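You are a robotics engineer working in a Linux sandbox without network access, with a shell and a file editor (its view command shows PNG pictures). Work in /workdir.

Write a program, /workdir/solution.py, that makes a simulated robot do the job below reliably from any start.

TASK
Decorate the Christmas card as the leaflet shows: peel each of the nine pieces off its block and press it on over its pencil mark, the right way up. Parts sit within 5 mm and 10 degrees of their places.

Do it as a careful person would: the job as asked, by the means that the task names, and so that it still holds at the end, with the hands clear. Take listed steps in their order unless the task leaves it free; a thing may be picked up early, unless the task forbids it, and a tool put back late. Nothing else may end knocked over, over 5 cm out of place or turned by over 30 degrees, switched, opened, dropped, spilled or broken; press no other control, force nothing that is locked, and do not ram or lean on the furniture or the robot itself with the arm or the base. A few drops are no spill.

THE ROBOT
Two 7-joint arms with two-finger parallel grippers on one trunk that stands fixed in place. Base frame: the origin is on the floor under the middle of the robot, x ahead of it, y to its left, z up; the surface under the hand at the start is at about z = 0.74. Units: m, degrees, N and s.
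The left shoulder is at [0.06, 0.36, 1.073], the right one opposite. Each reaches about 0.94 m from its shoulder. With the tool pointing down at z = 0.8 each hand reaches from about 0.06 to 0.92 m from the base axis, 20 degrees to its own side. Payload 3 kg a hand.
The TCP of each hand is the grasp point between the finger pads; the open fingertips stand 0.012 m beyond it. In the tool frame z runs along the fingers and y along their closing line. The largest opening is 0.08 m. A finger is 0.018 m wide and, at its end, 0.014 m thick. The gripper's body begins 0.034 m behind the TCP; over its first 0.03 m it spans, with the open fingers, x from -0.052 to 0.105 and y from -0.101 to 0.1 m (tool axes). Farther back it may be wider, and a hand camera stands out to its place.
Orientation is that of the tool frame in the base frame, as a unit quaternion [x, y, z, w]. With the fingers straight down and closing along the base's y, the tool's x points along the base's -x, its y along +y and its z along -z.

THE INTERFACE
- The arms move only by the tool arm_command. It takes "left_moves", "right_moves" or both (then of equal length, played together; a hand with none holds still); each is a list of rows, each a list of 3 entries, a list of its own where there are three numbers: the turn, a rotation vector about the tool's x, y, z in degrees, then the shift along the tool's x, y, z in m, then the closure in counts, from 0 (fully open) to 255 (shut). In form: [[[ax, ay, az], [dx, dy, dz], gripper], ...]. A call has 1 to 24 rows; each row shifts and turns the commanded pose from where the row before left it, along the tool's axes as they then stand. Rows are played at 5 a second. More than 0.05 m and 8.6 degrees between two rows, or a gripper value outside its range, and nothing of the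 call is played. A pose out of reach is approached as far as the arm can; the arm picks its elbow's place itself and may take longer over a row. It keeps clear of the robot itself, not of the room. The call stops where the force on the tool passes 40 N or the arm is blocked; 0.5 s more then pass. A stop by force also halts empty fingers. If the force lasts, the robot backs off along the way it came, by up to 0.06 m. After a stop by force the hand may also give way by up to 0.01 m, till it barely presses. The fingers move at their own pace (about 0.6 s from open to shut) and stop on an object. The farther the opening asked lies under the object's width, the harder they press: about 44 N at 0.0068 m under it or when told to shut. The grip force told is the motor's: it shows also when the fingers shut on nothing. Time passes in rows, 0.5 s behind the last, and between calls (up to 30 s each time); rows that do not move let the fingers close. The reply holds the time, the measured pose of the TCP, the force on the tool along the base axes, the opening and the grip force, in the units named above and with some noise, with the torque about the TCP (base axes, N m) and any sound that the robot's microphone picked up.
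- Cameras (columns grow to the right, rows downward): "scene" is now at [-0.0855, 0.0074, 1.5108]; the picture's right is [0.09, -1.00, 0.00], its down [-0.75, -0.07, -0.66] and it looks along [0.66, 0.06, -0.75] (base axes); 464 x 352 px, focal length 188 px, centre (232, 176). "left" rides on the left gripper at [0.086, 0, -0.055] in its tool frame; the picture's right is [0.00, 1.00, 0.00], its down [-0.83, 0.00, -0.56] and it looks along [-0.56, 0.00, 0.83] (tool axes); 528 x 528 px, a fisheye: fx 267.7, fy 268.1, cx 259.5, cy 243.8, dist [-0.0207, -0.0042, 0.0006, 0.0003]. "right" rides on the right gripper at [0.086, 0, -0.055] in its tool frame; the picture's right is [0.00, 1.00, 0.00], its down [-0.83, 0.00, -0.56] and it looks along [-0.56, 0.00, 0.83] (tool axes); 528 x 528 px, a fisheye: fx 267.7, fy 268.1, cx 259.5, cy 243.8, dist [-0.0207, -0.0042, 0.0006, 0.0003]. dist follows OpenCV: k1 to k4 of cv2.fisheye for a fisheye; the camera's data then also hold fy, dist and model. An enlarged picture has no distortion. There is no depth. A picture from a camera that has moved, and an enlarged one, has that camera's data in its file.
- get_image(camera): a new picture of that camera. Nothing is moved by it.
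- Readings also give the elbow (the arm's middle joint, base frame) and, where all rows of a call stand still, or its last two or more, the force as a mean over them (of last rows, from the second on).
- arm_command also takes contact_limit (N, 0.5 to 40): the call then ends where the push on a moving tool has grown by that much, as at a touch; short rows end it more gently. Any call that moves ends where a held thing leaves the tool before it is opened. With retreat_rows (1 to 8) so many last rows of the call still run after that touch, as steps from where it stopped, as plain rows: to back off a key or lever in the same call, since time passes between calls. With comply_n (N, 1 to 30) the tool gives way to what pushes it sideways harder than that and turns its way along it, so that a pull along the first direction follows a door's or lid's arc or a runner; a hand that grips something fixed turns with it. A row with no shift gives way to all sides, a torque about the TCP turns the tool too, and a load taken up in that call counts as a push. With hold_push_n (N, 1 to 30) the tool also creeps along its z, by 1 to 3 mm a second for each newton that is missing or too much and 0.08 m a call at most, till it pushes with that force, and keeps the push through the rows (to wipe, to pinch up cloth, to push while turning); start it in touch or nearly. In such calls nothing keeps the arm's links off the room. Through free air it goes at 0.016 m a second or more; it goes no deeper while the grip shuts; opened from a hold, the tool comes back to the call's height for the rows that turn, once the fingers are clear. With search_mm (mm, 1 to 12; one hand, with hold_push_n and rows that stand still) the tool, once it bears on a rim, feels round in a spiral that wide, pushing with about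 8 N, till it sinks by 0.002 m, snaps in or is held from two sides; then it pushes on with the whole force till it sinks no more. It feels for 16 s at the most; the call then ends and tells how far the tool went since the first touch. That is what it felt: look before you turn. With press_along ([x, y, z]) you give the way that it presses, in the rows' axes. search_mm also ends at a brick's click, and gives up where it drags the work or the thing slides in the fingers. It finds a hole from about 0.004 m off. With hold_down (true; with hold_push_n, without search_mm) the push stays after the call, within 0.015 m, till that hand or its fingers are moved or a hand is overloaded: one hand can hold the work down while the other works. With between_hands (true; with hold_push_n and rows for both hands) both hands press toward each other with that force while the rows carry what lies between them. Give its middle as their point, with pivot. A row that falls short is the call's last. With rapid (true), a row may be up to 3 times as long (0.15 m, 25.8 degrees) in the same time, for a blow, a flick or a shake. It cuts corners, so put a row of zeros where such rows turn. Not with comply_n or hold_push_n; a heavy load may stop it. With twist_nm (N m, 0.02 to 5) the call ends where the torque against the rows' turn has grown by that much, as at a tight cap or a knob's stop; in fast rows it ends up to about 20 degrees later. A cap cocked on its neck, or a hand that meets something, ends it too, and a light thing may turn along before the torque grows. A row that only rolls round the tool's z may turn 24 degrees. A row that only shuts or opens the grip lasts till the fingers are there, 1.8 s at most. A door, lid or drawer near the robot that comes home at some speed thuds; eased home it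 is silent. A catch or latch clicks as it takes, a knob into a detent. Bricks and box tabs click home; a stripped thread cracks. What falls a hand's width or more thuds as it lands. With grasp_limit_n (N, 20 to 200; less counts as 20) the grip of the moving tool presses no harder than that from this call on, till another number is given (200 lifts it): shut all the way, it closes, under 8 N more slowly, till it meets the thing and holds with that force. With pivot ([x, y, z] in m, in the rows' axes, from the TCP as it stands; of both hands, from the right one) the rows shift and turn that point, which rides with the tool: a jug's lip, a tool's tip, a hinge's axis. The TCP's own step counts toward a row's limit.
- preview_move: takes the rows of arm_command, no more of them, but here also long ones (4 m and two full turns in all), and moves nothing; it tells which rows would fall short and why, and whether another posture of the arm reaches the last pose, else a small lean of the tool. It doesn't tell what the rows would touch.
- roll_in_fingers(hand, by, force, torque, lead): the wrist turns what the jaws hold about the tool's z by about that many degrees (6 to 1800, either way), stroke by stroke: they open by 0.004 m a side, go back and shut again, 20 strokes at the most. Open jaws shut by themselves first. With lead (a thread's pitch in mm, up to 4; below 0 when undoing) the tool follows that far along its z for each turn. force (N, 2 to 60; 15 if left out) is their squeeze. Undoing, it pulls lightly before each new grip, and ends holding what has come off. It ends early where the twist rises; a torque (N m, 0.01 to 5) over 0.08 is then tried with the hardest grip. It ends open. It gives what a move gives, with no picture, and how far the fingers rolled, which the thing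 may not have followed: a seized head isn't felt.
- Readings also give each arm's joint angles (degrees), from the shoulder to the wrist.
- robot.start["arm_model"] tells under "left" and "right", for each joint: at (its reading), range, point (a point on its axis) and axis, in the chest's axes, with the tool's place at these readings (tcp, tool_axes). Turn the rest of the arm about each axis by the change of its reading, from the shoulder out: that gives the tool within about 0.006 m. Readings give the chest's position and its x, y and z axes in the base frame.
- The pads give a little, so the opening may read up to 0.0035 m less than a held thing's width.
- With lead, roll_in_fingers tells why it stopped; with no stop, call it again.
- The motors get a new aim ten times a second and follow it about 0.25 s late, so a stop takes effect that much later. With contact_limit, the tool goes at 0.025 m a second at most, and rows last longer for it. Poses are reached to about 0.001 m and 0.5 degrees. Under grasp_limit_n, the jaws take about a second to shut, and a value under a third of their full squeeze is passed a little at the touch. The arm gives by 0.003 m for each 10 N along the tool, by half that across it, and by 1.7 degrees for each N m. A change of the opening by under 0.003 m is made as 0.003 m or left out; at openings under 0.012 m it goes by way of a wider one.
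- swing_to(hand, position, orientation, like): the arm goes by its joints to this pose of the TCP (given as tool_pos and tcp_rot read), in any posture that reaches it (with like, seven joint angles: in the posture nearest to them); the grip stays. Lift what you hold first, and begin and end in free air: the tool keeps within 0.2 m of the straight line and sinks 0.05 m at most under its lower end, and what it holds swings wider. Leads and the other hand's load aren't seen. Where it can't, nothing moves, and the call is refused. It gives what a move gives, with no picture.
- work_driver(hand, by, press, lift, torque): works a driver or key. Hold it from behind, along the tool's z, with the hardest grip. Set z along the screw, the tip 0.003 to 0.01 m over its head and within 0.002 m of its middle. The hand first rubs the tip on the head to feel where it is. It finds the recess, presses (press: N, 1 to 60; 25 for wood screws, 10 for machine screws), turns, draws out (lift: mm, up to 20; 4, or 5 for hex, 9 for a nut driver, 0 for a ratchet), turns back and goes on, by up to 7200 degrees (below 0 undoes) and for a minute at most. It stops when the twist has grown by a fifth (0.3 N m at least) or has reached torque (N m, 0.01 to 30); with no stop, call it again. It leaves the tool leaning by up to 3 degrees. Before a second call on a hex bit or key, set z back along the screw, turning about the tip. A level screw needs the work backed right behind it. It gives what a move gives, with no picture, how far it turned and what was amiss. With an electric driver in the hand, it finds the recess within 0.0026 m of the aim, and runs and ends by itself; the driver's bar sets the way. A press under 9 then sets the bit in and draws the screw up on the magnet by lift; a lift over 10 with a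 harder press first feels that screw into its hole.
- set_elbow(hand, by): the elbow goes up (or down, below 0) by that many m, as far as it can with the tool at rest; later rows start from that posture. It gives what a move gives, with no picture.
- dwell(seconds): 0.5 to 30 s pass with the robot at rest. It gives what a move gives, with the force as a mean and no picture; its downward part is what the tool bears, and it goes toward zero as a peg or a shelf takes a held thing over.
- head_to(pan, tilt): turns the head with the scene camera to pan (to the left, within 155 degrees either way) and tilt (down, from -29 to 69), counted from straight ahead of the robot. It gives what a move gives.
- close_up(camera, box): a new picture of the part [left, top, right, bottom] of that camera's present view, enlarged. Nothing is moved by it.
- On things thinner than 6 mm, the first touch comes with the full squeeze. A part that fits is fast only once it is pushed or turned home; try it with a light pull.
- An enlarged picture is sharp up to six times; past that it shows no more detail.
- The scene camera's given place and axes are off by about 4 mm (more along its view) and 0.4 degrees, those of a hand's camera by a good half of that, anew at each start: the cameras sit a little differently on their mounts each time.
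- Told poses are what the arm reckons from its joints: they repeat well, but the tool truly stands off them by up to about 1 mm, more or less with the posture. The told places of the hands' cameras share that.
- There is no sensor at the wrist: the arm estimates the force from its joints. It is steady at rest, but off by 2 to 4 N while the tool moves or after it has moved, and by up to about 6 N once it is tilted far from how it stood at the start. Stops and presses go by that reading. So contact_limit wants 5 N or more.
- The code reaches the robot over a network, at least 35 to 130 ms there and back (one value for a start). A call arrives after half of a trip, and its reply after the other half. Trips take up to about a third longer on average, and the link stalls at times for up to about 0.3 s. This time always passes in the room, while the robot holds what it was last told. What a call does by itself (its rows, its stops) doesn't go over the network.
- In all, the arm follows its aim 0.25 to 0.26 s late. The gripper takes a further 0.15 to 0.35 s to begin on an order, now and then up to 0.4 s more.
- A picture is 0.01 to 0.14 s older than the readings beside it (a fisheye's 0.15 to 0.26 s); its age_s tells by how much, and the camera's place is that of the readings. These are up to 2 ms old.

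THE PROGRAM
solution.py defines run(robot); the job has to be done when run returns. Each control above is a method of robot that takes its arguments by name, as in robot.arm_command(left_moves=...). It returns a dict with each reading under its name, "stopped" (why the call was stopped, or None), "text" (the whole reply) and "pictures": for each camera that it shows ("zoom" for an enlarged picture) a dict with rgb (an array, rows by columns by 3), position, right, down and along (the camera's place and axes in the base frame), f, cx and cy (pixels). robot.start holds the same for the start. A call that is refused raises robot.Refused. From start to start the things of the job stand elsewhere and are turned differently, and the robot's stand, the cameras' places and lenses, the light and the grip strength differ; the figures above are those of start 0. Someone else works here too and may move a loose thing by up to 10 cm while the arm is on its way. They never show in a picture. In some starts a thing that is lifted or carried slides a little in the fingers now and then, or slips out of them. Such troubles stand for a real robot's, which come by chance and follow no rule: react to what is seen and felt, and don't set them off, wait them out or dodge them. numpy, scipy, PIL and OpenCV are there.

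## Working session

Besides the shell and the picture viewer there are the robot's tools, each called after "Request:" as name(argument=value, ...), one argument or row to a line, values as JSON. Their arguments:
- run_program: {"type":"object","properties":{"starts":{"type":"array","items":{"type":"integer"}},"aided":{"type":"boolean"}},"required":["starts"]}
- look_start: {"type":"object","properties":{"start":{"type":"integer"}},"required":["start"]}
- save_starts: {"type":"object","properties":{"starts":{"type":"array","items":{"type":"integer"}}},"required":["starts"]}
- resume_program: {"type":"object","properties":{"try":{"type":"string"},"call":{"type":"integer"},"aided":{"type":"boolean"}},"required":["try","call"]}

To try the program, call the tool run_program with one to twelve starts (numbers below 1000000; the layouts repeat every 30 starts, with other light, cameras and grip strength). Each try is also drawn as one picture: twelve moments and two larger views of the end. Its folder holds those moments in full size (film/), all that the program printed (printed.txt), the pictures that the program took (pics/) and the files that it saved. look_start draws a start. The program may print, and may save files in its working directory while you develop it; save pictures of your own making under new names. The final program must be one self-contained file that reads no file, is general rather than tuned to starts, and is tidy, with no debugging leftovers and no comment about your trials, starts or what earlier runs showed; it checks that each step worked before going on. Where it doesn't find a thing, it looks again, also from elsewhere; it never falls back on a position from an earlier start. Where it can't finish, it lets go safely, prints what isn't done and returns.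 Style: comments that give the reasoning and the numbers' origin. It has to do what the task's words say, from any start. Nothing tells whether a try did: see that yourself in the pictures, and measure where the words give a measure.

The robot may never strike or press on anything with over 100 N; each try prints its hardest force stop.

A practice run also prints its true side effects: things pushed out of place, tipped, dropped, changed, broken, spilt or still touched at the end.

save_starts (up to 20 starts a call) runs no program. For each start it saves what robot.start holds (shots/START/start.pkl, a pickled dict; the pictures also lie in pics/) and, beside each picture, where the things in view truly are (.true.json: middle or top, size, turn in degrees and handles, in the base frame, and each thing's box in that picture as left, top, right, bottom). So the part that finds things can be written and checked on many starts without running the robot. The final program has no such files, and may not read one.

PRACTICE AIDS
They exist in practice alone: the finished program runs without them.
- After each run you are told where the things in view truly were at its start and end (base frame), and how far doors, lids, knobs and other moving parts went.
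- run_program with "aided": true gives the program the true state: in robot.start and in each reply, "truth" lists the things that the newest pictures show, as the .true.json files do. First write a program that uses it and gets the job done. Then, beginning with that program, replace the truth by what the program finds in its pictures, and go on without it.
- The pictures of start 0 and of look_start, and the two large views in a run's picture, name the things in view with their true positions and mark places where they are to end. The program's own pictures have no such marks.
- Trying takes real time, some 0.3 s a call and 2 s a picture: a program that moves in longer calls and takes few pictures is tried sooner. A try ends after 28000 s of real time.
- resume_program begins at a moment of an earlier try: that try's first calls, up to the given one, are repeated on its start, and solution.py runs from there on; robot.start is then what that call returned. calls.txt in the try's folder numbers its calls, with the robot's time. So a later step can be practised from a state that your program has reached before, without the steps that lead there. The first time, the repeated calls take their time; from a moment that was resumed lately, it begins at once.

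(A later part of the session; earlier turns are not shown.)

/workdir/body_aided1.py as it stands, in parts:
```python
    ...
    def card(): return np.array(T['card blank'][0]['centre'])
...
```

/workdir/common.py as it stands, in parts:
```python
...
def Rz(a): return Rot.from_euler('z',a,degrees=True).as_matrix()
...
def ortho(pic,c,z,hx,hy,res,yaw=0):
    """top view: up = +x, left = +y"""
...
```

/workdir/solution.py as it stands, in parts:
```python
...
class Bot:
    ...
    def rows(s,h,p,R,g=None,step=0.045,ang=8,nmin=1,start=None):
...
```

View /workdir/v/a.png

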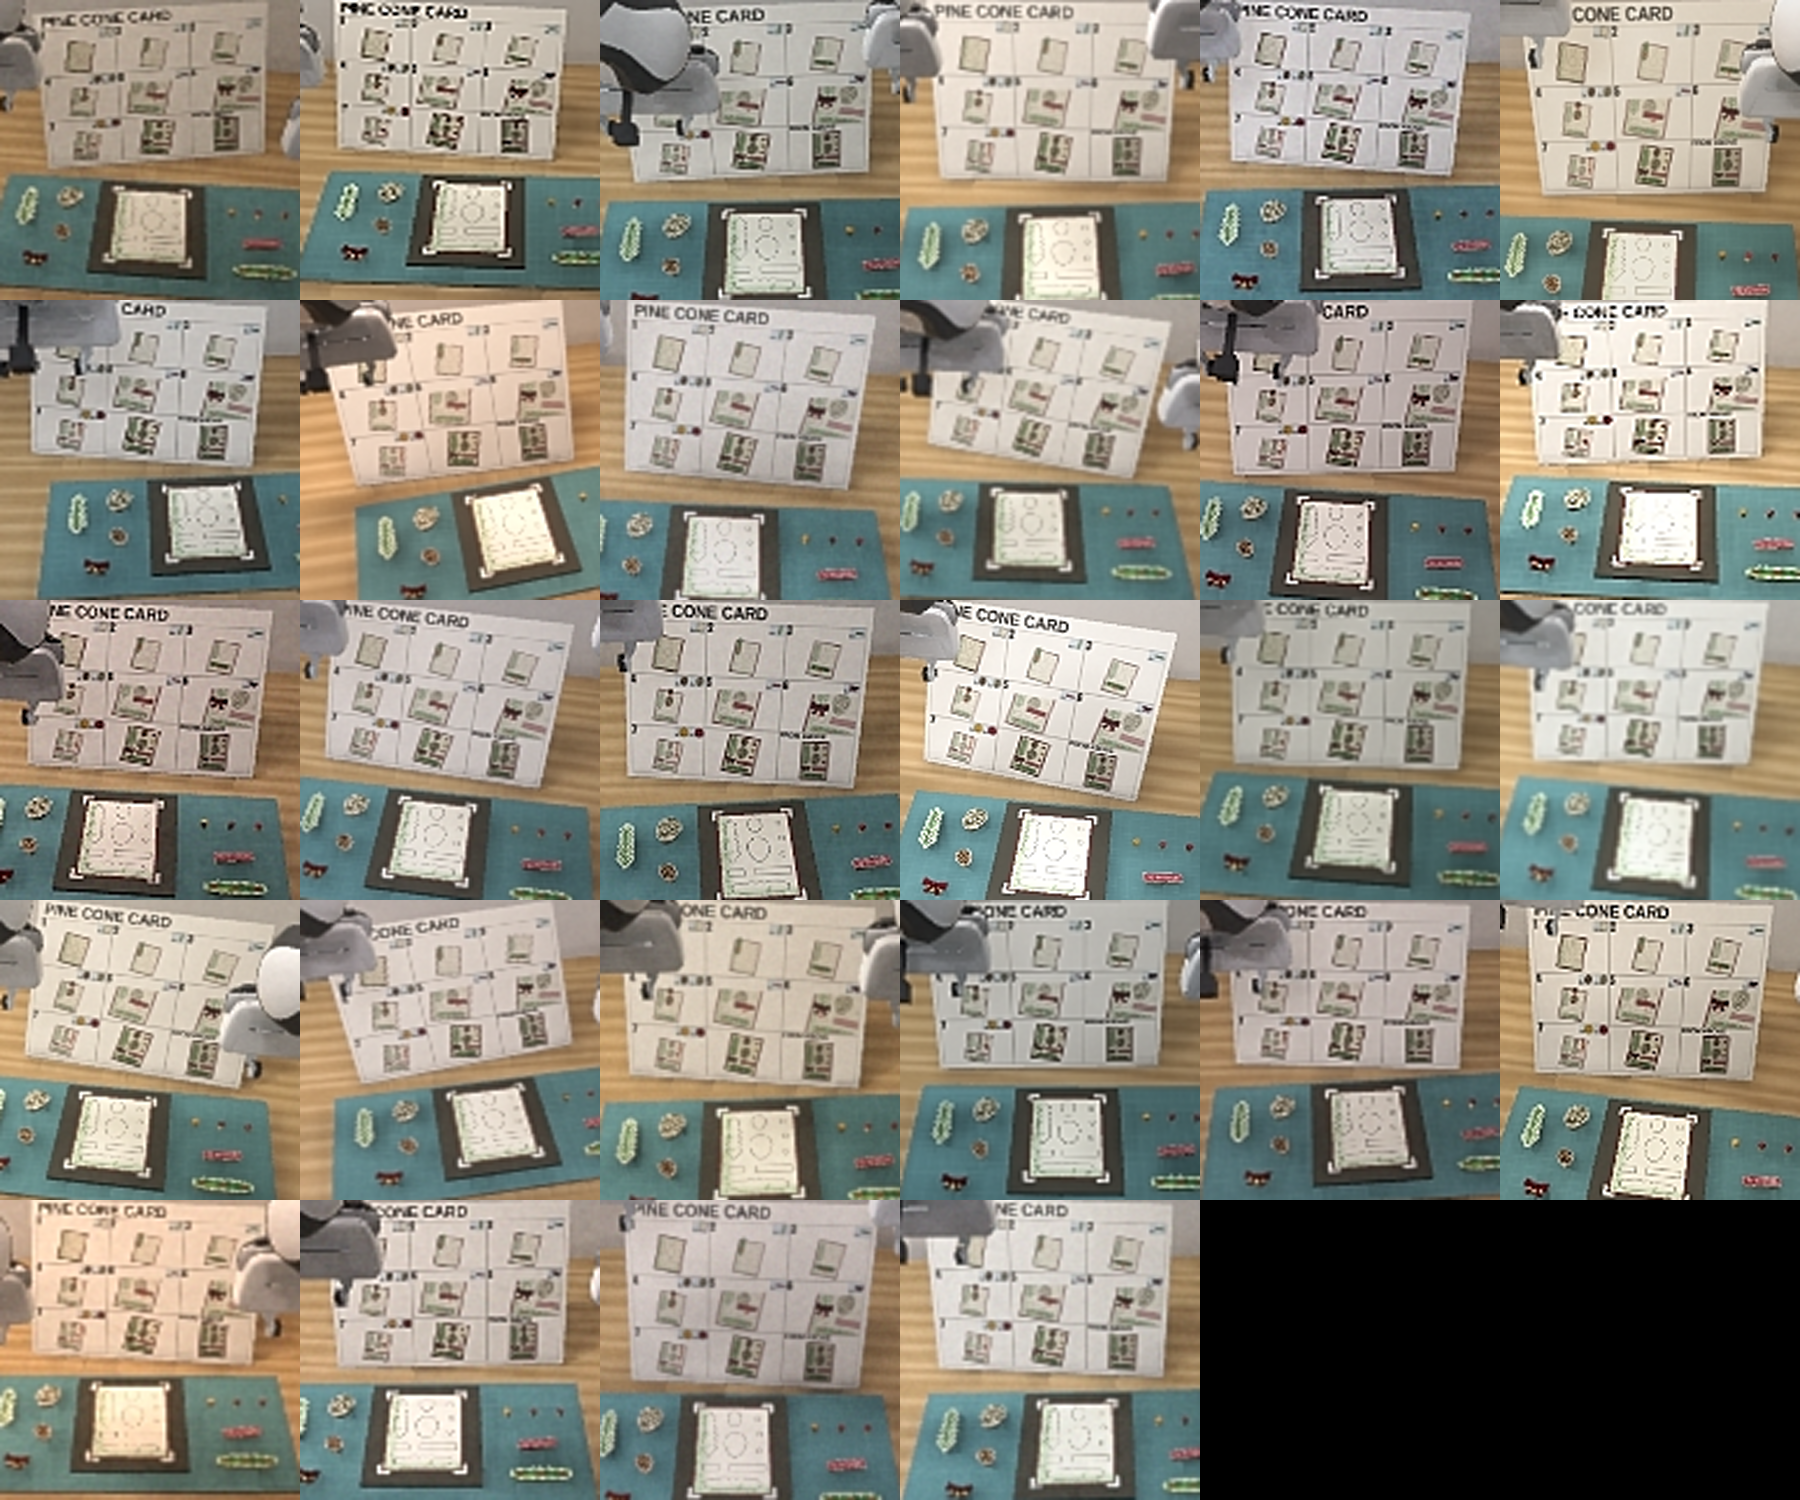

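```bash
cd /workdir; cat > clr.py <<'E'
import pickle,numpy as np,cv2
from common import *
from scipy import ndimage as ndi
pic=pickle.load(open('runs/006_start0/card.pkl','rb'))
res=0.00025
im=ortho(pic,[0.61+0.0010,0.01-0.0024],0.761,0.09,0.065,res)
g=np.log(im[...,1].astype(np.float32)+8)
d=cv2.morphologyEx(g,cv2.MORPH_BLACKHAT,np.ones((13,13)))
line=d>0.35
lab,n=ndi.label(~line)
out={}
names={(30,40):'twig',(-68,0):'gar',(8,-4):'lc',(61,-2):'sc',(-37,-24):'strip',(-38,36):'bow',(62,-42):'j1',(30,-45):'j2',(-4,-43):'j3'}
for i in range(1,n+1):
    m=ndi.binary_fill_holes(lab==i); a=m.sum()*res**2*1e6
    if not 30<a<4000: continue
    m=ndi.distance_transform_edt(~m)*res<=0.0018
    c=max(cv2.findContours(m.astype(np.uint8),cv2.RETR_EXTERNAL,cv2.CHAIN_APPROX_NONE)[0],key=len)[:,0]
    P=np.stack([90-(c[:,1]+.5)*res*1e3,65-(c[:,0]+.5)*res*1e3],1)
    ctr=(P.max(0)+P.min(0))/2
    k=min(names,key=lambda k:np.hypot(*(ctr-k)))
    print(names[k],round(a),ctr.round(1),np.ptp(P,axis=0).round(1)); out[names[k]]=P
pickle.dump(out,open('outlines.pkl','wb'))
def test(n,others):
    P=out[n]; c=(P.max(0)+P.min(0))/2
    for a in range(-90,91,5):
        R=Rz(a)[:2,:2]; Q=(P-c)@R
        s=abs(Q[:,0])<9
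        hi,lo=Q[s,1].max(),Q[s,1].min()
        ch=Q[s&(Q[:,1]>hi-0.3),0]; cl=Q[s&(Q[:,1]<lo+0.3),0]
        r=[]
        for o in others:
            O=(out[o]-c)@R
            dx=np.maximum(abs(O[:,0])-9,0)
            dy=np.minimum(np.maximum(abs(O[:,1]-(hi+8.35))-8.35,0),np.maximum(abs(O[:,1]-(lo-8.35))-8.35,0))
            r.append(np.hypot(dx,dy).min().round(1))
        print(n,a,'w',round(hi-lo,1),'contacts',ch.min().round(1),ch.max().round(1),'|',cl.min().round(1),cl.max().round(1),dict(zip(others,map(float,r))))
test('sc',['twig','lc']); test('lc',['twig','sc'])
E
python3 clr.py
```

```text
sc 533 [60.9 -2.4] [34.5 26.5]
twig 1462 [29.9 39.8] [95.5 28.8]
j1 51 [ 61.8 -42.2] [11.2 11.2]
j2 51 [ 29.8 -45.2] [11.2 11.2]
lc 1334 [ 7.8 -4.4] [52.8 39.5]
j3 51 [ -4.2 -43.3] [11.2 11.2]
strip 696 [-37.3 -24.3] [15.2 61.3]
bow 315 [-38.1  35.6] [15.5 29.5]
gar 1560 [-68.2  -0.2] [23.2 94.2]
sc -90 w 34.5 contacts -4.0 4.0 | -3.0 3.0 {'twig': 20.3, 'lc': 0.0}
sc -85 w 34.9 contacts -2.5 -0.5 | -0.0 1.5 {'twig': 22.6, 'lc': 0.0}
sc -80 w 35.0 contacts -1.0 1.0 | -1.5 0.0 {'twig': 21.7, 'lc': 0.0}
sc -75 w 34.9 contacts -0.0 2.0 | -3.0 -1.0 {'twig': 20.0, 'lc': 0.0}
sc -70 w 34.5 contacts 0.9 3.3 | -4.3 -1.9 {'twig': 18.4, 'lc': 0.0}
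sc -65 w 33.8 contacts 1.8 4.6 | -5.5 -3.0 {'twig': 16.8, 'lc': 0.0}
sc -60 w 33.1 contacts 2.9 5.8 | -6.7 -4.4 {'twig': 15.0, 'lc': 0.0}
sc -55 w 32.2 contacts -1.2 7.0 | -7.8 -5.7 {'twig': 12.9, 'lc': 0.0}
sc -50 w 31.5 contacts 0.0 2.3 | -8.6 -1.9 {'twig': 10.7, 'lc': 0.1}
sc -45 w 30.9 contacts 1.1 3.2 | -4.4 -2.7 {'twig': 8.3, 'lc': 2.8}
sc -40 w 30.4 contacts 1.9 4.2 | -5.7 -3.4 {'twig': 5.7, 'lc': 5.5}
sc -35 w 29.6 contacts 2.7 5.4 | -6.4 -4.1 {'twig': 3.0, 'lc': 8.0}
sc -30 w 28.6 contacts 3.3 6.7 | -7.6 -4.5 {'twig': 0.4, 'lc': 10.4}
sc -25 w 27.6 contacts 4.3 7.7 | -8.4 2.1 {'twig': 0.0, 'lc': 12.5}
sc -20 w 27.2 contacts -0.5 8.2 | -2.3 1.5 {'twig': 0.0, 'lc': 14.3}
sc -15 w 27.1 contacts 0.4 3.3 | -2.3 0.8 {'twig': 0.4, 'lc': 15.5}
sc -10 w 26.8 contacts 1.1 3.9 | -2.8 -0.0 {'twig': 0.8, 'lc': 16.7}
sc -5 w 26.6 contacts 2.3 4.3 | -2.4 6.1 {'twig': 0.0, 'lc': 18.0}
sc 0 w 26.5 contacts 2.5 5.5 | 2.2 5.8 {'twig': 0.5, 'lc': 19.5}
sc 5 w 26.5 contacts -2.4 6.1 | 2.1 4.6 {'twig': 1.0, 'lc': 19.0}
sc 10 w 26.8 contacts -2.8 -0.0 | 1.1 3.9 {'twig': 0.5, 'lc': 17.7}
sc 15 w 27.1 contacts -2.3 0.8 | 0.4 3.3 {'twig': 1.3, 'lc': 16.4}
sc 20 w 27.2 contacts -2.3 1.7 | -0.5 8.2 {'twig': 1.4, 'lc': 15.2}
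sc 25 w 27.6 contacts -8.4 2.3 | 4.3 7.3 {'twig': 0.9, 'lc': 14.0}
sc 30 w 28.6 contacts -7.3 -5.0 | 3.3 6.7 {'twig': 0.0, 'lc': 12.5}
sc 35 w 29.6 contacts -6.2 -4.6 | 2.7 5.4 {'twig': 0.7, 'lc': 10.7}
sc 40 w 30.4 contacts -5.7 -3.4 | 1.9 4.2 {'twig': 2.6, 'lc': 8.2}
sc 45 w 30.9 contacts -4.4 -2.7 | 1.1 3.2 {'twig': 2.9, 'lc': 5.5}
sc 50 w 31.5 contacts -8.6 -1.9 | 0.0 2.3 {'twig': 2.7, 'lc': 2.8}
sc 55 w 32.2 contacts -7.8 -5.7 | -1.2 6.5 {'twig': 4.0, 'lc': 0.3}
sc 60 w 33.1 contacts -6.7 -4.7 | 2.9 5.8 {'twig': 6.1, 'lc': 0.0}
sc 65 w 33.8 contacts -5.5 -3.2 | 1.8 4.6 {'twig': 8.8, 'lc': 0.0}
sc 70 w 34.4 contacts -4.3 -1.9 | 0.6 3.6 {'twig': 9.9, 'lc': 0.0}
sc 75 w 34.8 contacts -3.0 -1.0 | -0.6 2.3 {'twig': 11.9, 'lc': 0.0}
sc 80 w 35.0 contacts -1.5 0.0 | -1.5 1.0 {'twig': 14.5, 'lc': 0.0}
sc 85 w 34.9 contacts -0.0 1.5 | -2.5 -0.5 {'twig': 17.3, 'lc': 0.0}
sc 90 w 34.5 contacts -3.0 3.0 | -4.0 4.0 {'twig': 20.2, 'lc': 0.0}
lc -90 w 52.8 contacts -0.5 3.8 | -0.0 2.5 {'twig': 22.9, 'sc': 0.0}
lc -85 w 52.7 contacts -4.2 5.3 | -1.8 0.2 {'twig': 19.9, 'sc': 0.0}
lc -80 w 52.8 contacts -2.0 0.1 | -4.1 -2.1 {'twig': 16.5, 'sc': 0.0}
lc -75 w 52.5 contacts -0.2 1.9 | -5.9 -3.8 {'twig': 13.1, 'sc': 0.0}
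lc -70 w 51.8 contacts 1.0 3.9 | -7.8 -5.7 {'twig': 9.5, 'sc': 0.0}
lc -65 w 50.7 contacts 2.4 6.0 | -8.8 -2.1 {'twig': 5.9, 'sc': 0.0}
lc -60 w 49.8 contacts 3.9 8.0 | -6.1 -4.1 {'twig': 3.1, 'sc': 2.3}
lc -55 w 48.8 contacts -0.7 8.8 | -8.0 -5.8 {'twig': 1.6, 'sc': 5.8}
lc -50 w 48.0 contacts 1.3 3.6 | -8.9 -7.5 {'twig': 1.1, 'sc': 9.1}
lc -45 w 46.5 contacts 2.7 5.2 | -8.9 -8.0 {'twig': 0.0, 'sc': 12.3}
lc -40 w 45.3 contacts 4.3 7.0 | -5.3 -2.5 {'twig': 0.0, 'sc': 15.2}
lc -35 w 44.3 contacts 5.8 8.9 | -6.8 -4.3 {'twig': 0.0, 'sc': 17.6}
lc -30 w 43.1 contacts 7.6 8.9 | -8.2 -4.2 {'twig': 0.0, 'sc': 19.7}
lc -25 w 41.7 contacts 1.8 8.8 | -8.9 -4.9 {'twig': 0.0, 'sc': 21.7}
lc -20 w 41.1 contacts 2.7 6.4 | -2.0 2.5 {'twig': 0.0, 'sc': 23.6}
lc -15 w 40.7 contacts 4.1 7.2 | -2.0 1.1 {'twig': 0.0, 'sc': 25.5}
lc -10 w 40.0 contacts 5.2 8.4 | -3.1 -0.1 {'twig': 0.0, 'sc': 27.4}
lc -5 w 39.4 contacts -0.6 8.9 | -3.2 8.3 {'twig': 0.0, 'sc': 29.1}
lc 0 w 39.5 contacts -1.4 3.1 | 3.1 7.4 {'twig': 0.0, 'sc': 30.9}
lc 5 w 39.9 contacts 0.3 3.6 | 2.1 5.6 {'twig': 0.0, 'sc': 31.2}
lc 10 w 40.1 contacts 1.5 4.8 | 1.6 4.4 {'twig': 0.0, 'sc': 29.4}
lc 15 w 40.1 contacts -6.4 5.2 | 0.3 8.8 {'twig': 0.0, 'sc': 27.5}
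lc 20 w 41.4 contacts -5.0 -2.1 | 6.2 8.8 {'twig': 0.0, 'sc': 25.8}
lc 25 w 42.3 contacts -5.0 -0.9 | 5.5 8.3 {'twig': 0.0, 'sc': 23.9}
lc 30 w 43.0 contacts -8.9 0.1 | 3.8 6.7 {'twig': 0.0, 'sc': 21.9}
lc 35 w 44.3 contacts -9.0 -7.3 | 2.6 5.1 {'twig': 0.0, 'sc': 19.9}
lc 40 w 45.3 contacts -8.9 -6.6 | 0.5 8.9 {'twig': 1.7, 'sc': 17.8}
lc 45 w 46.7 contacts -7.3 -5.2 | 6.5 8.9 {'twig': 4.8, 'sc': 15.1}
lc 50 w 47.8 contacts -5.9 -3.3 | 5.0 7.3 {'twig': 8.1, 'sc': 12.2}
lc 55 w 49.1 contacts -8.7 -8.2 | 3.0 5.7 {'twig': 11.0, 'sc': 9.0}
lc 60 w 50.2 contacts -8.9 -6.2 | 0.8 3.7 {'twig': 13.2, 'sc': 5.8}
lc 65 w 50.9 contacts -7.2 -4.4 | -1.1 2.3 {'twig': 15.5, 'sc': 2.4}
lc 70 w 51.5 contacts -5.2 -2.9 | -2.1 6.7 {'twig': 18.0, 'sc': 0.0}
lc 75 w 52.2 contacts -3.3 -1.2 | 2.6 4.7 {'twig': 20.4, 'sc': 0.0}
lc 80 w 52.6 contacts -5.8 0.5 | 0.8 2.9 {'twig': 22.9, 'sc': 0.0}
lc 85 w 52.8 contacts -4.3 -2.3 | -1.5 2.3 {'twig': 25.4, 'sc': 0.0}
lc 90 w 52.8 contacts -2.5 -0.0 | -3.7 0.5 {'twig': 22.9, 'sc': 0.0}
```

```bash
cd /workdir; cat > collect.py <<'E'
import numpy as np, cv2, pickle, time
from scipy.spatial.transform import Rotation
DOWN = np.array([[-1., 0, 0], [0, 1, 0], [0, 0, -1]])
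def Rz(a): return Rotation.from_euler('z', a, degrees=True).as_matrix()
class Path:
    def __init__(s, hand):
        s.pos, s.rot, s.grip, s.rows = hand.pos, hand.rot, hand.grip, []
    def to(s, pos, yaw=None, step=0.045, opening=None):
        pos = np.array(pos, float); rot = s.rot if yaw is None else Rz(yaw) @ DOWN
        if opening is not None: s.grip = int(np.clip(round(255 * (1 - opening / 0.08)), 0, 255))
        turn = Rotation.from_matrix(s.rot.T @ rot).as_rotvec(degrees=True)
        n = int(max(1, np.ceil(np.linalg.norm(pos - s.pos) / step - 1e-6), np.ceil(np.linalg.norm(turn) / 8.5)))
        for _ in range(n):
            s.rows.append([(turn / n).tolist(), (s.rot.T @ (pos - s.pos) / n).tolist(), s.grip])
            s.rot = s.rot @ Rotation.from_rotvec(turn / n, degrees=True).as_matrix()
        s.pos, s.rot = pos, rot
        return s
    def z(s, z, step=0.045, **k): return s.to([*s.pos[:2], z], step=step, **k)
    def wait(s, n, opening=None):
        for _ in range(n): s.to(s.pos, opening=opening)
        return s
class Hand:
    def __init__(s, robot, name):
        s.name = name; s.grip = 0; s.out = 1 if name == 'left' else -1
        s.pos = np.array(robot.start[name + '_tool_pos']); s.rot = Rotation.from_quat(robot.start[name + '_tcp_rot']).as_matrix()
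PCS=[('fir twig','left',(30,40),0,26.5,(-5,0),1.3,3.5),
('holly garland','right',(-68,0),90,24,(0,0),1.3,3.5),
('large pine cone','left',(8,-4),-90,54,(0,0),1.3,3.5),
('small pine cone','left',(61,-2),-40,31,(0,0),1.3,3.5),
('greeting strip','right',(-37,-24),0,62,(0,0),1.3,3.5),
('wired ribbon bow','left',(-38,36),0,40,(3,0),5.3,10),
('red jewel','right',(62,-42),90,12,(0,0),1.0,6),
('gold jewel','right',(30,-45),90,12,(0,0),1.0,6),
('red jewel','right',(-4,-43),90,12,(0,0),1.0,6)]
def run(robot):
    H={n:Hand(robot,n) for n in ('left','right')}
    S=dict(last=robot.start); T={}; LOG=[]
    def upd(tr):
        for n in set(t['name'] for t in tr):
            new=[t for t in tr if t['name']==n]
            if n in T and n in('card blank','leaflet','teal project board') and np.linalg.norm(np.array(T[n][0]['centre'])-new[0]['centre'])>0.004: print('!!! MOVED',n,T[n][0]['centre'],new[0]['centre'],new[0]['yaw'],'t',S['last']['clock'])
            if n=='red jewel' and n in T and len(new)==1:
                new=new+[max(T[n],key=lambda t:np.linalg.norm(np.array(t['centre'])-new[0]['centre']))] if len(T[n])>1 else new
            T[n]=new
    def play(paths,tag=None,**kw):
        n=max(len(p.rows) for p in paths.values())
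        for h,p in paths.items(): p.wait(n-len(p.rows))
        for i in range(0,n,24):
            r=S['last']=robot.arm_command(**{h.name+'_moves':p.rows[i:i+24] for h,p in paths.items()},**kw)
            if r['stopped']: break
        upd(r.get('truth',[]))
        for h,p in paths.items():
            h.pos,h.rot,h.grip=p.pos,p.rot,p.grip
            m=np.array(r[h.name+'_tool_pos'])
            if r['stopped']:
                h.pos=m if np.linalg.norm(m[:2]-p.pos[:2])>0.002 else np.array([*p.pos[:2],m[2]])
                R=Rotation.from_quat(r[h.name+'_tcp_rot']).as_matrix()
                if Rotation.from_matrix(R.T@p.rot).magnitude()>0.015: h.rot=R
            if tag or r['stopped']: print(f"{tag or '':8s} t={r['clock']:.1f}",h.name,m,'err',np.round((m-p.pos)*1e3,1),'F',r[h.name+'_force'],'w',r[h.name+'_grip_width'],r[h.name+'_finger_force'],(r['stopped'] or '')[:200 if tag not in('card','board') else 0],[l for l in r['text'].split('\n') if not l.startswith(('clock','left','right','chest','head','stopped'))])
        return r
    def look(h,tag):
        r=robot.get_image(camera=h.name); upd(r['truth']); p=dict(r['pictures'][h.name]); p['rgb']=cv2.imencode('.png',p['rgb'])[1]
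        LOG.append(dict(tag=tag,hand=h.name,pic=p,truth=r['truth'],last={k:v for k,v in S['last'].items() if k not in('pictures','truth')}))
    upd(robot.start['truth'])
    card=lambda:np.array(T['card blank'][0]['centre'])
    def park(h,yaw=0): return Path(h).z(max(h.pos[2],0.82)).to([card()[0]-0.08,card()[1]+h.out*0.33,0.93],yaw)
    def cam_at(p,h,yaw,ahead=0): return np.array([p[0],p[1],0.761+h-0.055])+Rz(yaw)@[0.086-ahead,0,0]
    def other(h): return H['left' if h.name=='right' else 'right']
    def cur(n,c=None):
        if c is not None: return min(T[n],key=lambda t:np.linalg.norm(np.array(t['centre'][:2])-c[:2]))
        return max(T[n],key=lambda t:np.linalg.norm(np.array(t['centre'][:2])-card()[:2]))
    ZC={}
    try:
      play({h:park(h) for h in H.values()})
      for h in (H['right'],H['left']):
        o=-h.out*90
        play({h:Path(h).to(cam_at(card(),0.17,0,0.05),0,opening=0.08),other(h):park(other(h),0)},'cal0'); look(h,'cal0')
        play({h:Path(h).to(card()+[0,0,0.06],o/2)},'cal1'); look(h,'cal1')
        play({h:Path(h).z(0.780,opening=0.03,step=0.02)})
        r=play({h:Path(h).z(0.765,step=0.002)},'card',contact_limit=6); ZC[h]=r[h.name+'_tool_pos'][2]
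        play({h:Path(h).z(0.80).to(cam_at(card(),0.17,o,0.05),o,opening=0.08)},'cal2'); look(h,'cal2')
        play({h:Path(h).to(cam_at(card()+[0,h.out*0.18,0],0.25,o),o)}); look(h,'side')
        ts=[t for n in dict.fromkeys(p[0] for p in PCS if p[1]==h.name) for t in T[n]]
        for t in ts:
            play({h:Path(h).to(cam_at(t['centre'],0.13,o),o)}); look(h,'learn '+t['name'])
        for d in ((0.06,0.265),(-0.13,0.125)):
            P=card()+[d[0],h.out*d[1]*(1 if d[0]>0 else 1),0]
            if d[0]>0: P=card()+[0.09,h.out*0.215-(0 if h.out>0 else -0.0),0]+[0.008,0,0]
            play({h:Path(h).to([P[0],P[1],0.81],0,opening=0.012).z(0.769,step=0.02)})
            r=play({h:Path(h).z(0.755,step=0.002)},'board',contact_limit=6); print('   board-card',round((r[h.name+'_tool_pos'][2]-ZC[h])*1e3,1))
            play({h:Path(h).z(0.82)})
      for k,(n,hn,m,dy,w,off,tip,high) in enumerate(PCS):
        h=H[hn]; zc=ZC[h]; zg=zc-0.002+tip/1000
        nxt=next((p[3] for p in PCS[k:] if p[1]!=hn),0)
        for it in range(3):
            t=cur(n); yaw=t['yaw']+90
            P=np.array(t['centre'])+Rz(yaw)@[off[0]/1e3,off[1]/1e3,0]
            paths={h:Path(h).to([P[0],P[1],zc+0.04],yaw+dy,opening=w/1e3+0.014).z(zc+0.018)}
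            if k==0 or PCS[k-1][1]!=hn: paths[other(h)]=park(other(h),nxt)
            play(paths,'above'); look(h,f'{k} above')
            if np.allclose(cur(n)['centre'],t['centre'],atol=0.0025): break
            print('!!! piece moved',t,cur(n)); play({h:Path(h).z(zc+0.05)})
        print('==',n,t['centre'],t['yaw'])
        play({h:Path(h).z(zg,step=0.007).wait(1,opening=0)},'grip',grasp_limit_n=20)
        Q=card()+[(m[0]+off[0])/1e3,(m[1]+off[1])/1e3,0]
        zp=zc+tip/1e3
        r=play({h:Path(h).z(zg+0.004,step=0.002).z(zg+0.02,step=0.008).to([Q[0],Q[1],zg+0.02],dy,step=0.035).z(zp+0.008,step=0.01)},'hover'); look(h,f'{k} hover')
        t=cur(n,h.pos); print('   ',t['centre'],t['yaw'],t['tilt'],t['foot_top_z'])
        wid=r[hn+'_grip_width']
        if r['stopped'] or wid<0.005 or np.linalg.norm(np.array(t['centre'][:2])-h.pos[:2])>0.015:
            print('!!! LOST'); play({h:Path(h).z(zc+0.09,opening=0.08)}); look(h,f'{k} lost'); print(T[n]); continue
        Q=card()+[(m[0]+off[0])/1e3,(m[1]+off[1])/1e3,0]
        play({h:Path(h).to([Q[0],Q[1],h.pos[2]]).z(zp-0.005,step=0.0045).wait(2)},'press')
        top=zc+high/1e3
        play({h:Path(h).z(zp+0.0003).wait(1,opening=wid+0.004).z(top+0.004,step=0.004).wait(1,opening=0).z(top-0.005,step=0.0045).wait(2)},'top')
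        play({h:Path(h).z(top+0.004).z(zc+0.065,opening=0.08)},'after'); look(h,f'{k} after')
        t=cur(n,h.pos); print('    RESULT',n,np.round((np.array(t['centre'])-card())*1000-[m[0],m[1],0]),t['yaw'],t['tilt'],t['foot_top_z'],card())
      play({h:Path(h).to(cam_at(card(),0.17,90,0.05),90)}); look(h,'final')
      play({h:park(h,90)},'end')
    finally:
      pickle.dump(LOG,open('log.pkl','wb'))
E
cp collect.py solution.py
```

```text
(no output)
```

Request:
run_program(
  starts=[1,2,6,7],
  aided=true,
)

```text
start 1: the program ran to its end; ended at 196 s after 131 calls; force stops 0; side effects: none; picture: runs/024_start1/film.png
truly, at the start (base frame, m): fir twig middle [0.64, 0.275, 0.761], turned -90.0 degrees; holly garland middle [0.515, -0.125, 0.761], turned -90.0 degrees; large pine cone middle [0.67, 0.205, 0.761], turned -110.0 degrees; small pine cone middle [0.58, 0.205, 0.761], turned -65.0 degrees; greeting strip middle [0.58, -0.125, 0.761], turned -84.0 degrees; wired ribbon bow middle [0.51, 0.24, 0.764], turned -100.0 degrees; red jewel middle [0.655, -0.125, 0.762], turned -90.0 degrees; gold jewel middle [0.655, -0.08, 0.762], turned -90.0 degrees; red jewel middle [0.655, -0.17, 0.762], turned -90.0 degrees; card blank middle [0.61, 0.06, 0.76], turned -90.0 degrees; teal project board middle [0.6, 0.06, 0.751], turned -90.0 degrees; leaflet middle [0.904, 0.117, 0.873], turned -93.0 degrees
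truly, at the end (base frame, m): fir twig middle [0.64, 0.1, 0.763], turned -90.0 degrees; holly garland middle [0.541, 0.06, 0.763], turned -90.0 degrees; large pine cone middle [0.618, 0.055, 0.763], turned -98.0 degrees; small pine cone middle [0.671, 0.058, 0.763], turned -90.0 degrees; greeting strip middle [0.573, 0.036, 0.763], turned -90.0 degrees; wired ribbon bow middle [0.573, 0.096, 0.766], turned -90.0 degrees; red jewel middle [0.647, -0.102, 0.753], turned -178.0 degrees; gold jewel middle [0.655, -0.08, 0.762], turned -90.0 degrees; red jewel middle [0.672, 0.019, 0.764], turned -90.0 degrees; card blank middle [0.61, 0.06, 0.76], turned -90.0 degrees; teal project board middle [0.6, 0.06, 0.751], turned -90.0 degrees; folded red t-shirt middle [0.595, 0.756, 0.771], turned -89.0 degrees; folded red t-shirt middle [0.605, 0.76, 0.75], turned -91.0 degrees
rr [0.9 0.6 0.3] F [1.0, -0.3, 0.2] w 0.0796 0.1  []
    RESULT wired ribbon bow [1. 0. 6.] -90.0 0 [0.761, 0.771] [0.61 0.06 0.76]
above    t=161.6 right [ 0.6552 -0.171   0.7928] err [ 0.2 -1.   1.8] F [-0.2, 1.7, 2.8] w 0.0279 0.0  []
above    t=161.6 left [0.5306 0.3898 0.9304] err [ 0.6 -0.2  0.4] F [1.4, 0.2, -0.3] w 0.0796 0.1  []
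== red jewel [0.655, -0.17, 0.762] -90.0
grip     t=165.0 right [ 0.655  -0.1704  0.7732] err [ 0.  -0.4  1.2] F [-0.6, 0.3, 1.7] w 0.0105 21.6  []
hover    t=168.0 right [0.6717 0.0174 0.7833] err [-1.3 -0.6  1.3] F [-1.7, 1.8, 2.1] w 0.0105 21.8  []
    [0.672, 0.019, 0.772] -90.0 0 [0.769, 0.775]
press    t=169.9 right [0.6724 0.0175 0.775 ] err [-0.6 -0.5  6. ] F [-3.7, -1.0, 8.7] w 0.0105 21.9  []
top      t=173.4 right [0.6719 0.0177 0.7788] err [-1.1 -0.3  4.8] F [-2.3, 0.2, 8.0] w 0.0 16.7  []
after    t=174.6 right [0.672  0.0171 0.8398] err [-1.  -0.9  1.8] F [-0.2, -0.2, 1.6] w 0.0799 0.1  []
    RESULT red jewel [-1.  1.  4.] -90.0 0 [0.761, 0.767] [0.611 0.06  0.76 ]
above    t=176.2 right [ 0.6542 -0.0808  0.7927] err [-0.8 -0.8  1.7] F [-0.3, 0.1, 2.7] w 0.0605 0.1  []
== gold jewel [0.655, -0.08, 0.762] -90.0
grip     t=179.4 right [ 0.6544 -0.0801  0.7767] err [-0.6 -0.1  4.7] F [-4.1, -2.0, 11.9] w 0.0 33.0  []
hover    t=181.8 right [0.6389 0.0143 0.7839] err [-1.1 -0.7  1.9] F [0.0, -0.1, 2.8] w 0.0 32.3  []
    [0.655, -0.08, 0.762] -90.0 0 [0.759, 0.765]
!!! LOST
[{'name': 'gold jewel', 'centre': [0.655, -0.08, 0.762], 'size': [0.012, 0.012, 0.006], 'yaw': -90.0, 'tilt': 0, 'foot_top_z': [0.759, 0.765]}]
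above    t=185.1 right [ 0.6549 -0.1263  0.7931] err [-0.1 -1.3  2.1] F [-0.7, 1.4, 2.8] w 0.0564 0.1  []
== red jewel [0.655, -0.125, 0.762] -90.0
grip     t=188.2 right [ 0.655  -0.1257  0.7737] err [ 0.  -0.7  1.7] F [0.0, 1.6, 0.8] w 0.0105 21.4  []
hover    t=190.2 right [ 0.6286 -0.0522  0.7941] err [ 22.6 -69.2  12.1] F [-1.4, 0.9, 0.9] w 0.0 11.2 stopped in row 7 (right hand): the held thing left the tool; the commanded pose is now the measured one []
    [0.647, -0.102, 0.753] -178.0 0 [0.75, 0.756]
!!! LOST
[{'name': 'red jewel', 'centre': [0.647, -0.102, 0.753], 'size': [0.012, 0.012, 0.006], 'yaw': -178.0, 'tilt': 0, 'foot_top_z': [0.75, 0.756]}, {'name': 'red jewel', 'centre': [0.672, 0.019, 0.764], 'size': [0.012, 0.012, 0.006], 'yaw': -90.0, 'tilt': 0, 'foot_top_z': [0.761, 0.767]}]
end      t=195.6 right [ 0.5312 -0.2719  0.93  ] err [ 1.2 -1.9  0. ] F [0.1, 1.0, 1.8] w 0.0799 0.1  []

start 2: the program ran to its end; ended at 205 s after 135 calls; force stops 0; side effects: none; picture: runs/024_start2/film.png
truly, at the start (base frame, m): fir twig middle [0.49, 0.225, 0.761], turned -90.0 degrees; holly garland middle [0.365, -0.175, 0.761], turned -90.0 degrees; large pine cone middle [0.52, 0.155, 0.761], turned -110.0 degrees; small pine cone middle [0.43, 0.155, 0.761], turned -65.0 degrees; greeting strip middle [0.43, -0.175, 0.761], turned -84.0 degrees; wired ribbon bow middle [0.36, 0.19, 0.764], turned -100.0 degrees; red jewel middle [0.505, -0.175, 0.762], turned -90.0 degrees; gold jewel middle [0.505, -0.13, 0.762], turned -90.0 degrees; red jewel middle [0.505, -0.22, 0.762], turned -90.0 degrees; card blank middle [0.46, 0.01, 0.76], turned -90.0 degrees; teal project board middle [0.45, 0.01, 0.751], turned -90.0 degrees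; leaflet middle [0.751, 0.037, 0.873], turned -87.0 degrees
truly, at the end (base frame, m): fir twig middle [0.49, 0.05, 0.763], turned -90.0 degrees; holly garland middle [0.392, 0.009, 0.763], turned -90.0 degrees; large pine cone middle [0.468, 0.005, 0.763], turned -90.0 degrees; small pine cone middle [0.516, 0.011, 0.763], turned -117.0 degrees; greeting strip middle [0.424, -0.016, 0.763], turned -90.0 degrees; wired ribbon bow middle [0.423, 0.046, 0.766], turned -90.0 degrees; red jewel middle [0.456, -0.034, 0.764], turned -90.0 degrees; gold jewel middle [0.491, -0.035, 0.764], turned -90.0 degrees; red jewel middle [0.523, -0.032, 0.764], turned -90.0 degrees; card blank middle [0.46, 0.009, 0.76], turned -90.0 degrees; teal project board middle [0.45, 0.009, 0.751], turned -90.0 degrees; folded red t-shirt middle [0.445, 0.705, 0.771], turned -89.0 degrees; folded red t-shirt middle [0.455, 0.71, 0.75], turned -91.0 degrees
]
hover    t=169.2 right [ 0.5225 -0.0344  0.7821] err [-0.5 -1.4 -0.1] F [-1.2, 0.2, -0.6] w 0.0109 17.3  []
    [0.523, -0.032, 0.773] -90.0 0 [0.77, 0.776]
press    t=171.0 right [ 0.5229 -0.0343  0.7729] err [-0.1 -1.3  3.7] F [-3.8, -1.5, 10.7] w 0.0109 17.5  []
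top      t=174.3 right [ 0.5229 -0.0343  0.7789] err [-0.1 -1.3  4.7] F [-5.3, -2.9, 10.6] w 0.0 26.8  []
after    t=175.9 right [ 0.5225 -0.0343  0.8379] err [-0.5 -1.3 -0.3] F [-2.3, -0.1, -0.9] w 0.08 0.0  []
    RESULT red jewel [0. 1. 4.] -90.0 0 [0.761, 0.767] [0.461 0.009 0.76 ]
above    t=177.4 right [ 0.5049 -0.1337  0.7916] err [-0.1 -2.7  0.4] F [-2.3, 1.8, -0.3] w 0.0549 0.1  []
== gold jewel [0.505, -0.131, 0.762] -90.0
grip     t=179.8 right [ 0.5047 -0.1328  0.7722] err [-0.3 -1.8  0. ] F [-1.9, 1.3, -0.3] w 0.0105 18.3  []
hover    t=182.1 right [ 0.491  -0.0375  0.7822] err [ 0.  -1.5  0. ] F [-1.6, 2.0, -0.5] w 0.0105 18.2  []
    [0.491, -0.035, 0.772] -90.0 0 [0.769, 0.775]
press    t=184.0 right [ 0.4909 -0.0375  0.7736] err [-0.1 -1.5  4.4] F [-6.5, -1.0, 10.2] w 0.0105 18.4  []
top      t=187.2 right [ 0.4909 -0.037   0.779 ] err [-0.1 -1.   4.8] F [-7.1, -1.5, 12.9] w 0.0 29.0  []
after    t=188.4 right [ 0.4907 -0.0377  0.8385] err [-0.3 -1.7  0.3] F [-1.3, 0.9, -1.0] w 0.08 0.0  []
    RESULT gold jewel [-0.  1.  4.] -90.0 0 [0.761, 0.767] [0.461 0.009 0.76 ]
above    t=190.2 right [ 0.505  -0.1775  0.791 ] err [ 0.  -1.5 -0.2] F [-2.3, 1.2, -1.0] w 0.045 0.0  []
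== red jewel [0.505, -0.176, 0.762] -90.0
grip     t=192.6 right [ 0.5048 -0.1771  0.7721] err [-0.2 -1.1 -0.1] F [-2.6, 1.3, -0.4] w 0.0105 18.3  []
hover    t=195.1 right [ 0.4559 -0.0347  0.7822] err [-0.1 -0.7  0. ] F [-0.8, 1.0, 0.4] w 0.0105 18.3  []
    [0.456, -0.034, 0.772] -90.0 0 [0.769, 0.775]
press    t=197.0 right [ 0.4568 -0.0351  0.7736] err [ 0.8 -1.1  4.4] F [-2.0, 0.0, 7.9] w 0.0105 18.1  []
top      t=200.2 right [ 0.4555 -0.0357  0.779 ] err [-0.5 -1.7  4.8] F [-6.1, -2.3, 12.9] w 0.0 28.9  []
after    t=201.3 right [ 0.4559 -0.0359  0.8382] err [-0.1 -1.9 -0. ] F [-1.3, 0.7, -0.4] w 0.08 0.2  []
    RESULT red jewel [-0.  0.  4.] -90.0 0 [0.761, 0.767] [0.46  0.009 0.76 ]
end      t=205.3 right [ 0.3822 -0.301   0.9249] err [ 2.2 20.  -5.1] F [-2.1, 1.7, -0.1] w 0.08 0.0 stopped in row 10 (right hand): the arm was blocked; the commanded pose is now the measured one ['the right forearm leant on something, up to 62 N', 'hardest press of base, trunk or arm so far: 33 N', 'stops so far: 1']

start 6: the program ran to its end; ended at 215 s after 135 calls; force stops 0; side effects: none; picture: runs/024_start6/film.png
truly, at the start (base frame, m): fir twig middle [0.64, 0.125, 0.761], turned -90.0 degrees; holly garland middle [0.515, -0.275, 0.761], turned -90.0 degrees; large pine cone middle [0.67, 0.055, 0.761], turned -110.0 degrees; small pine cone middle [0.58, 0.055, 0.761], turned -65.0 degrees; greeting strip middle [0.58, -0.275, 0.761], turned -84.0 degrees; wired ribbon bow middle [0.51, 0.09, 0.764], turned -100.0 degrees; red jewel middle [0.655, -0.275, 0.762], turned -90.0 degrees; gold jewel middle [0.655, -0.23, 0.762], turned -90.0 degrees; red jewel middle [0.655, -0.32, 0.762], turned -90.0 degrees; card blank middle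 [0.61, -0.09, 0.76], turned -90.0 degrees; teal project board middle [0.6, -0.09, 0.751], turned -90.0 degrees; leaflet middle [0.894, 0.0, 0.873], turned -100.0 degrees
truly, at the end (base frame, m): fir twig middle [0.641, -0.049, 0.763], turned -90.0 degrees; holly garland middle [0.544, -0.091, 0.763], turned -90.0 degrees; large pine cone middle [0.62, -0.094, 0.763], turned -90.0 degrees; small pine cone middle [0.673, -0.09, 0.763], turned -137.0 degrees; greeting strip middle [0.574, -0.114, 0.763], turned -90.0 degrees; wired ribbon bow middle [0.573, -0.053, 0.766], turned -89.0 degrees; red jewel middle [0.608, -0.132, 0.764], turned -90.0 degrees; gold jewel middle [0.642, -0.135, 0.764], turned -90.0 degrees; red jewel middle [0.674, -0.132, 0.764], turned -90.0 degrees; card blank middle [0.611, -0.09, 0.76], turned -90.0 degrees; teal project board middle [0.601, -0.09, 0.751], turned -90.0 degrees; folded red t-shirt middle [0.595, 0.606, 0.771], turned -89.0 degrees; folded red t-shirt middle [0.605, 0.61, 0.75], turned -91.0 degrees; leaflet middle [0.894, 0.0, 0.873], turned -100.0 degrees
.2402 0.9317] err [0.2 0.2 1.7] F [-0.8, -2.1, -0.7] w 0.0794 0.2  []
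== red jewel [0.655, -0.32, 0.762] -90.0
grip     t=172.1 right [ 0.6555 -0.3201  0.771 ] err [ 0.5 -0.1 -1.2] F [2.4, -0.2, 1.3] w 0.0109 16.2  []
hover    t=175.1 right [ 0.6734 -0.1322  0.7802] err [ 0.4 -0.2 -2. ] F [1.6, -2.5, -0.6] w 0.0109 16.0  []
    [0.673, -0.132, 0.771] -90.0 0 [0.768, 0.774]
press    t=177.0 right [ 0.6738 -0.1324  0.773 ] err [ 0.8 -0.4  3.8] F [-2.6, -4.0, 9.3] w 0.0109 16.7  []
top      t=180.6 right [ 0.6735 -0.132   0.7791] err [0.5 0.  4.9] F [-4.1, -2.9, 11.3] w 0.0 0.0  []
after    t=182.3 right [ 0.6736 -0.1324  0.837 ] err [ 0.6 -0.4 -1.2] F [1.1, 0.1, 0.0] w 0.0801 0.1  []
    RESULT red jewel [ 1. -0.  4.] -90.0 0 [0.761, 0.767] [ 0.611 -0.09   0.76 ]
above    t=183.9 right [ 0.6551 -0.2308  0.7904] err [ 0.1 -0.8 -0.8] F [2.9, 0.4, 1.1] w 0.0451 0.1  []
== gold jewel [0.655, -0.23, 0.762] -90.0
grip     t=186.3 right [ 0.6553 -0.2306  0.7709] err [ 0.3 -0.6 -1.3] F [1.7, -1.3, 0.1] w 0.0109 17.3  []
hover    t=188.7 right [ 0.6415 -0.1352  0.781 ] err [ 0.5 -0.2 -1.2] F [1.6, -0.4, 0.1] w 0.0109 18.2  []
    [0.642, -0.134, 0.773] -90.0 0 [0.77, 0.776]
press    t=190.7 right [ 0.6416 -0.1349  0.773 ] err [0.6 0.1 3.8] F [-3.7, -2.7, 9.9] w 0.0109 17.5  []
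top      t=194.3 right [ 0.6414 -0.1351  0.779 ] err [ 0.4 -0.1  4.8] F [-4.2, -2.6, 11.4] w 0.0 0.0  []
after    t=195.5 right [ 0.6415 -0.1352  0.8364] err [ 0.5 -0.2 -1.8] F [3.1, -0.6, -0.1] w 0.0801 0.1  []
    RESULT gold jewel [ 0. -0.  4.] -90.0 0 [0.761, 0.767] [ 0.611 -0.09   0.76 ]
above    t=197.3 right [ 0.6566 -0.2759  0.7903] err [ 0.6 -0.9 -0.9] F [1.7, -1.7, -0.4] w 0.0367 0.3  []
== red jewel [0.656, -0.275, 0.762] -90.0
grip     t=200.7 right [ 0.6566 -0.2754  0.7711] err [ 0.6 -0.4 -1.1] F [2.0, -0.1, 1.1] w 0.0109 16.4  []
hover    t=203.3 right [ 0.6078 -0.1327  0.7813] err [ 0.8  0.3 -0.9] F [-0.1, -1.7, 0.4] w 0.0109 16.0  []
    [0.608, -0.132, 0.772] -90.0 0 [0.769, 0.775]
press    t=205.3 right [ 0.608  -0.1328  0.773 ] err [1.  0.2 3.8] F [-3.4, -0.7, 11.3] w 0.0109 16.1  []
top      t=208.7 right [ 0.6078 -0.1335  0.779 ] err [ 0.8 -0.5  4.8] F [-3.9, -2.8, 13.0] w 0.0003 0.1  []
after    t=210.5 right [ 0.6077 -0.1338  0.837 ] err [ 0.7 -0.8 -1.2] F [0.5, -1.2, -0.4] w 0.0801 0.2  []
    RESULT red jewel [1. 1. 4.] -90.0 0 [0.761, 0.767] [ 0.611 -0.09   0.76 ]
end      t=215.4 right [ 0.5325 -0.4192  0.9292] err [ 1.5  0.8 -0.8] F [1.0, -1.4, 0.3] w 0.0801 0.0  []

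start 7: the program ran to its end; ended at 197 s after 133 calls; force stops 0; side effects: none; picture: runs/024_start7/film.png
truly, at the start (base frame, m): fir twig middle [0.54, 0.125, 0.761], turned -90.0 degrees; holly garland middle [0.415, -0.275, 0.761], turned -90.0 degrees; large pine cone middle [0.57, 0.055, 0.761], turned -110.0 degrees; small pine cone middle [0.48, 0.055, 0.761], turned -65.0 degrees; greeting strip middle [0.48, -0.275, 0.761], turned -84.0 degrees; wired ribbon bow middle [0.41, 0.09, 0.764], turned -100.0 degrees; red jewel middle [0.555, -0.275, 0.762], turned -90.0 degrees; gold jewel middle [0.555, -0.23, 0.762], turned -90.0 degrees; red jewel middle [0.555, -0.32, 0.762], turned -90.0 degrees; leaflet middle [0.781, -0.04, 0.873], turned -94.0 degrees; card blank middle [0.51, -0.09, 0.76], turned -90.0 degrees; teal project board middle [0.5, -0.09, 0.751], turned -90.0 degrees
truly, at the end (base frame, m): fir twig middle [0.541, -0.05, 0.763], turned -90.0 degrees; holly garland middle [0.442, -0.091, 0.763], turned -90.0 degrees; large pine cone middle [0.519, -0.094, 0.763], turned -90.0 degrees; small pine cone middle [0.571, -0.09, 0.763], turned -150.0 degrees; greeting strip middle [0.474, -0.114, 0.763], turned -90.0 degrees; wired ribbon bow middle [0.472, -0.053, 0.766], turned -90.0 degrees; red jewel middle [0.507, -0.132, 0.764], turned -90.0 degrees; gold jewel middle [0.545, -0.165, 0.762], turned -76.0 degrees; red jewel middle [0.572, -0.132, 0.764], turned -90.0 degrees; card blank middle [0.51, -0.09, 0.76], turned -90.0 degrees; teal project board middle [0.5, -0.09, 0.751], turned -90.0 degrees; folded red t-shirt middle [0.495, 0.605, 0.771], turned -89.0 degrees; folded red t-shirt middle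 [0.505, 0.609, 0.75], turned -91.0 degrees
0.09  0.76]
above    t=157.3 right [ 0.5552 -0.3214  0.7918] err [ 0.2 -1.4  0.5] F [0.0, -1.6, 2.4] w 0.0258 0.1  []
above    t=157.3 left [0.4302 0.2408 0.9307] err [0.2 0.8 0.7] F [0.4, -0.2, -1.1] w 0.08 0.1  []
== red jewel [0.555, -0.32, 0.762] -90.0
grip     t=160.0 right [ 0.5555 -0.3208  0.7729] err [ 0.5 -0.8  0.6] F [-0.1, 1.3, 1.9] w 0.0106 18.0  []
hover    t=162.8 right [ 0.5723 -0.1331  0.782 ] err [ 0.3 -1.1 -0.3] F [-0.4, 0.1, 1.6] w 0.0106 18.7  []
    [0.572, -0.132, 0.771] -90.0 0 [0.768, 0.774]
press    t=164.6 right [ 0.5722 -0.1329  0.7747] err [ 0.2 -0.9  5.4] F [-5.7, -1.1, 14.1] w 0.0106 18.3  []
top      t=168.6 right [ 0.5725 -0.1329  0.779 ] err [ 0.5 -0.9  4.7] F [-4.7, -2.9, 11.3] w 0.0 0.1  []
after    t=170.3 right [ 0.5723 -0.1329  0.8387] err [ 0.3 -0.9  0.4] F [-1.3, 0.4, -0.6] w 0.08 0.0  []
    RESULT red jewel [-0. -0.  4.] -90.0 0 [0.761, 0.767] [ 0.51 -0.09  0.76]
above    t=171.8 right [ 0.5555 -0.2313  0.7916] err [ 0.5 -1.3  0.3] F [0.4, -0.1, 1.0] w 0.0398 0.1  []
== gold jewel [0.555, -0.23, 0.762] -90.0
grip     t=175.0 right [ 0.5554 -0.2312  0.7729] err [ 0.4 -1.2  0.6] F [-0.6, -0.4, 2.4] w 0.0107 16.7  []
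hover    t=177.2 right [ 0.5402 -0.1355  0.7827] err [ 0.2 -0.5  0.4] F [-0.2, 1.3, 1.6] w 0.0 15.6 stopped in row 8 (right hand): the held thing left the tool; the commanded pose is now the measured one []
    [0.545, -0.165, 0.762] -76.0 0 [0.759, 0.765]
!!! LOST
[{'name': 'gold jewel', 'centre': [0.545, -0.165, 0.762], 'size': [0.012, 0.012, 0.006], 'yaw': -76.0, 'tilt': 0, 'foot_top_z': [0.759, 0.765]}]
above    t=180.0 right [ 0.5549 -0.2764  0.7918] err [-0.1 -1.4  0.5] F [-0.4, -0.4, -0.9] w 0.0317 0.1  []
== red jewel [0.555, -0.275, 0.762] -90.0
grip     t=183.2 right [ 0.5544 -0.2757  0.7733] err [-0.6 -0.7  1. ] F [-0.2, 0.4, 1.0] w 0.0107 16.8  []
hover    t=185.9 right [ 0.5068 -0.1339  0.7822] err [ 0.8 -0.9 -0.1] F [-1.3, -3.0, -0.4] w 0.0107 17.0  []
    [0.506, -0.132, 0.771] -90.0 0 [0.768, 0.774]
press    t=187.8 right [ 0.5064 -0.1334  0.7743] err [ 0.4 -0.4  5. ] F [-6.7, -2.6, 12.7] w 0.0107 16.6  []
top      t=191.6 right [ 0.5065 -0.1328  0.7789] err [0.5 0.2 4.6] F [-4.8, -0.2, 9.2] w 0.0 16.5  []
after    t=193.2 right [ 0.5064 -0.1339  0.8386] err [ 0.4 -0.9  0.3] F [-0.2, 0.0, -0.4] w 0.0795 0.1  []
    RESULT red jewel [1. 1. 4.] -90.0 0 [0.761, 0.767] [ 0.51 -0.09  0.76]
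end      t=197.0 right [ 0.4286 -0.4194  0.9313] err [-1.4  0.6  1.3] F [0.9, 0.4, -0.6] w 0.0795 0.0  []
```

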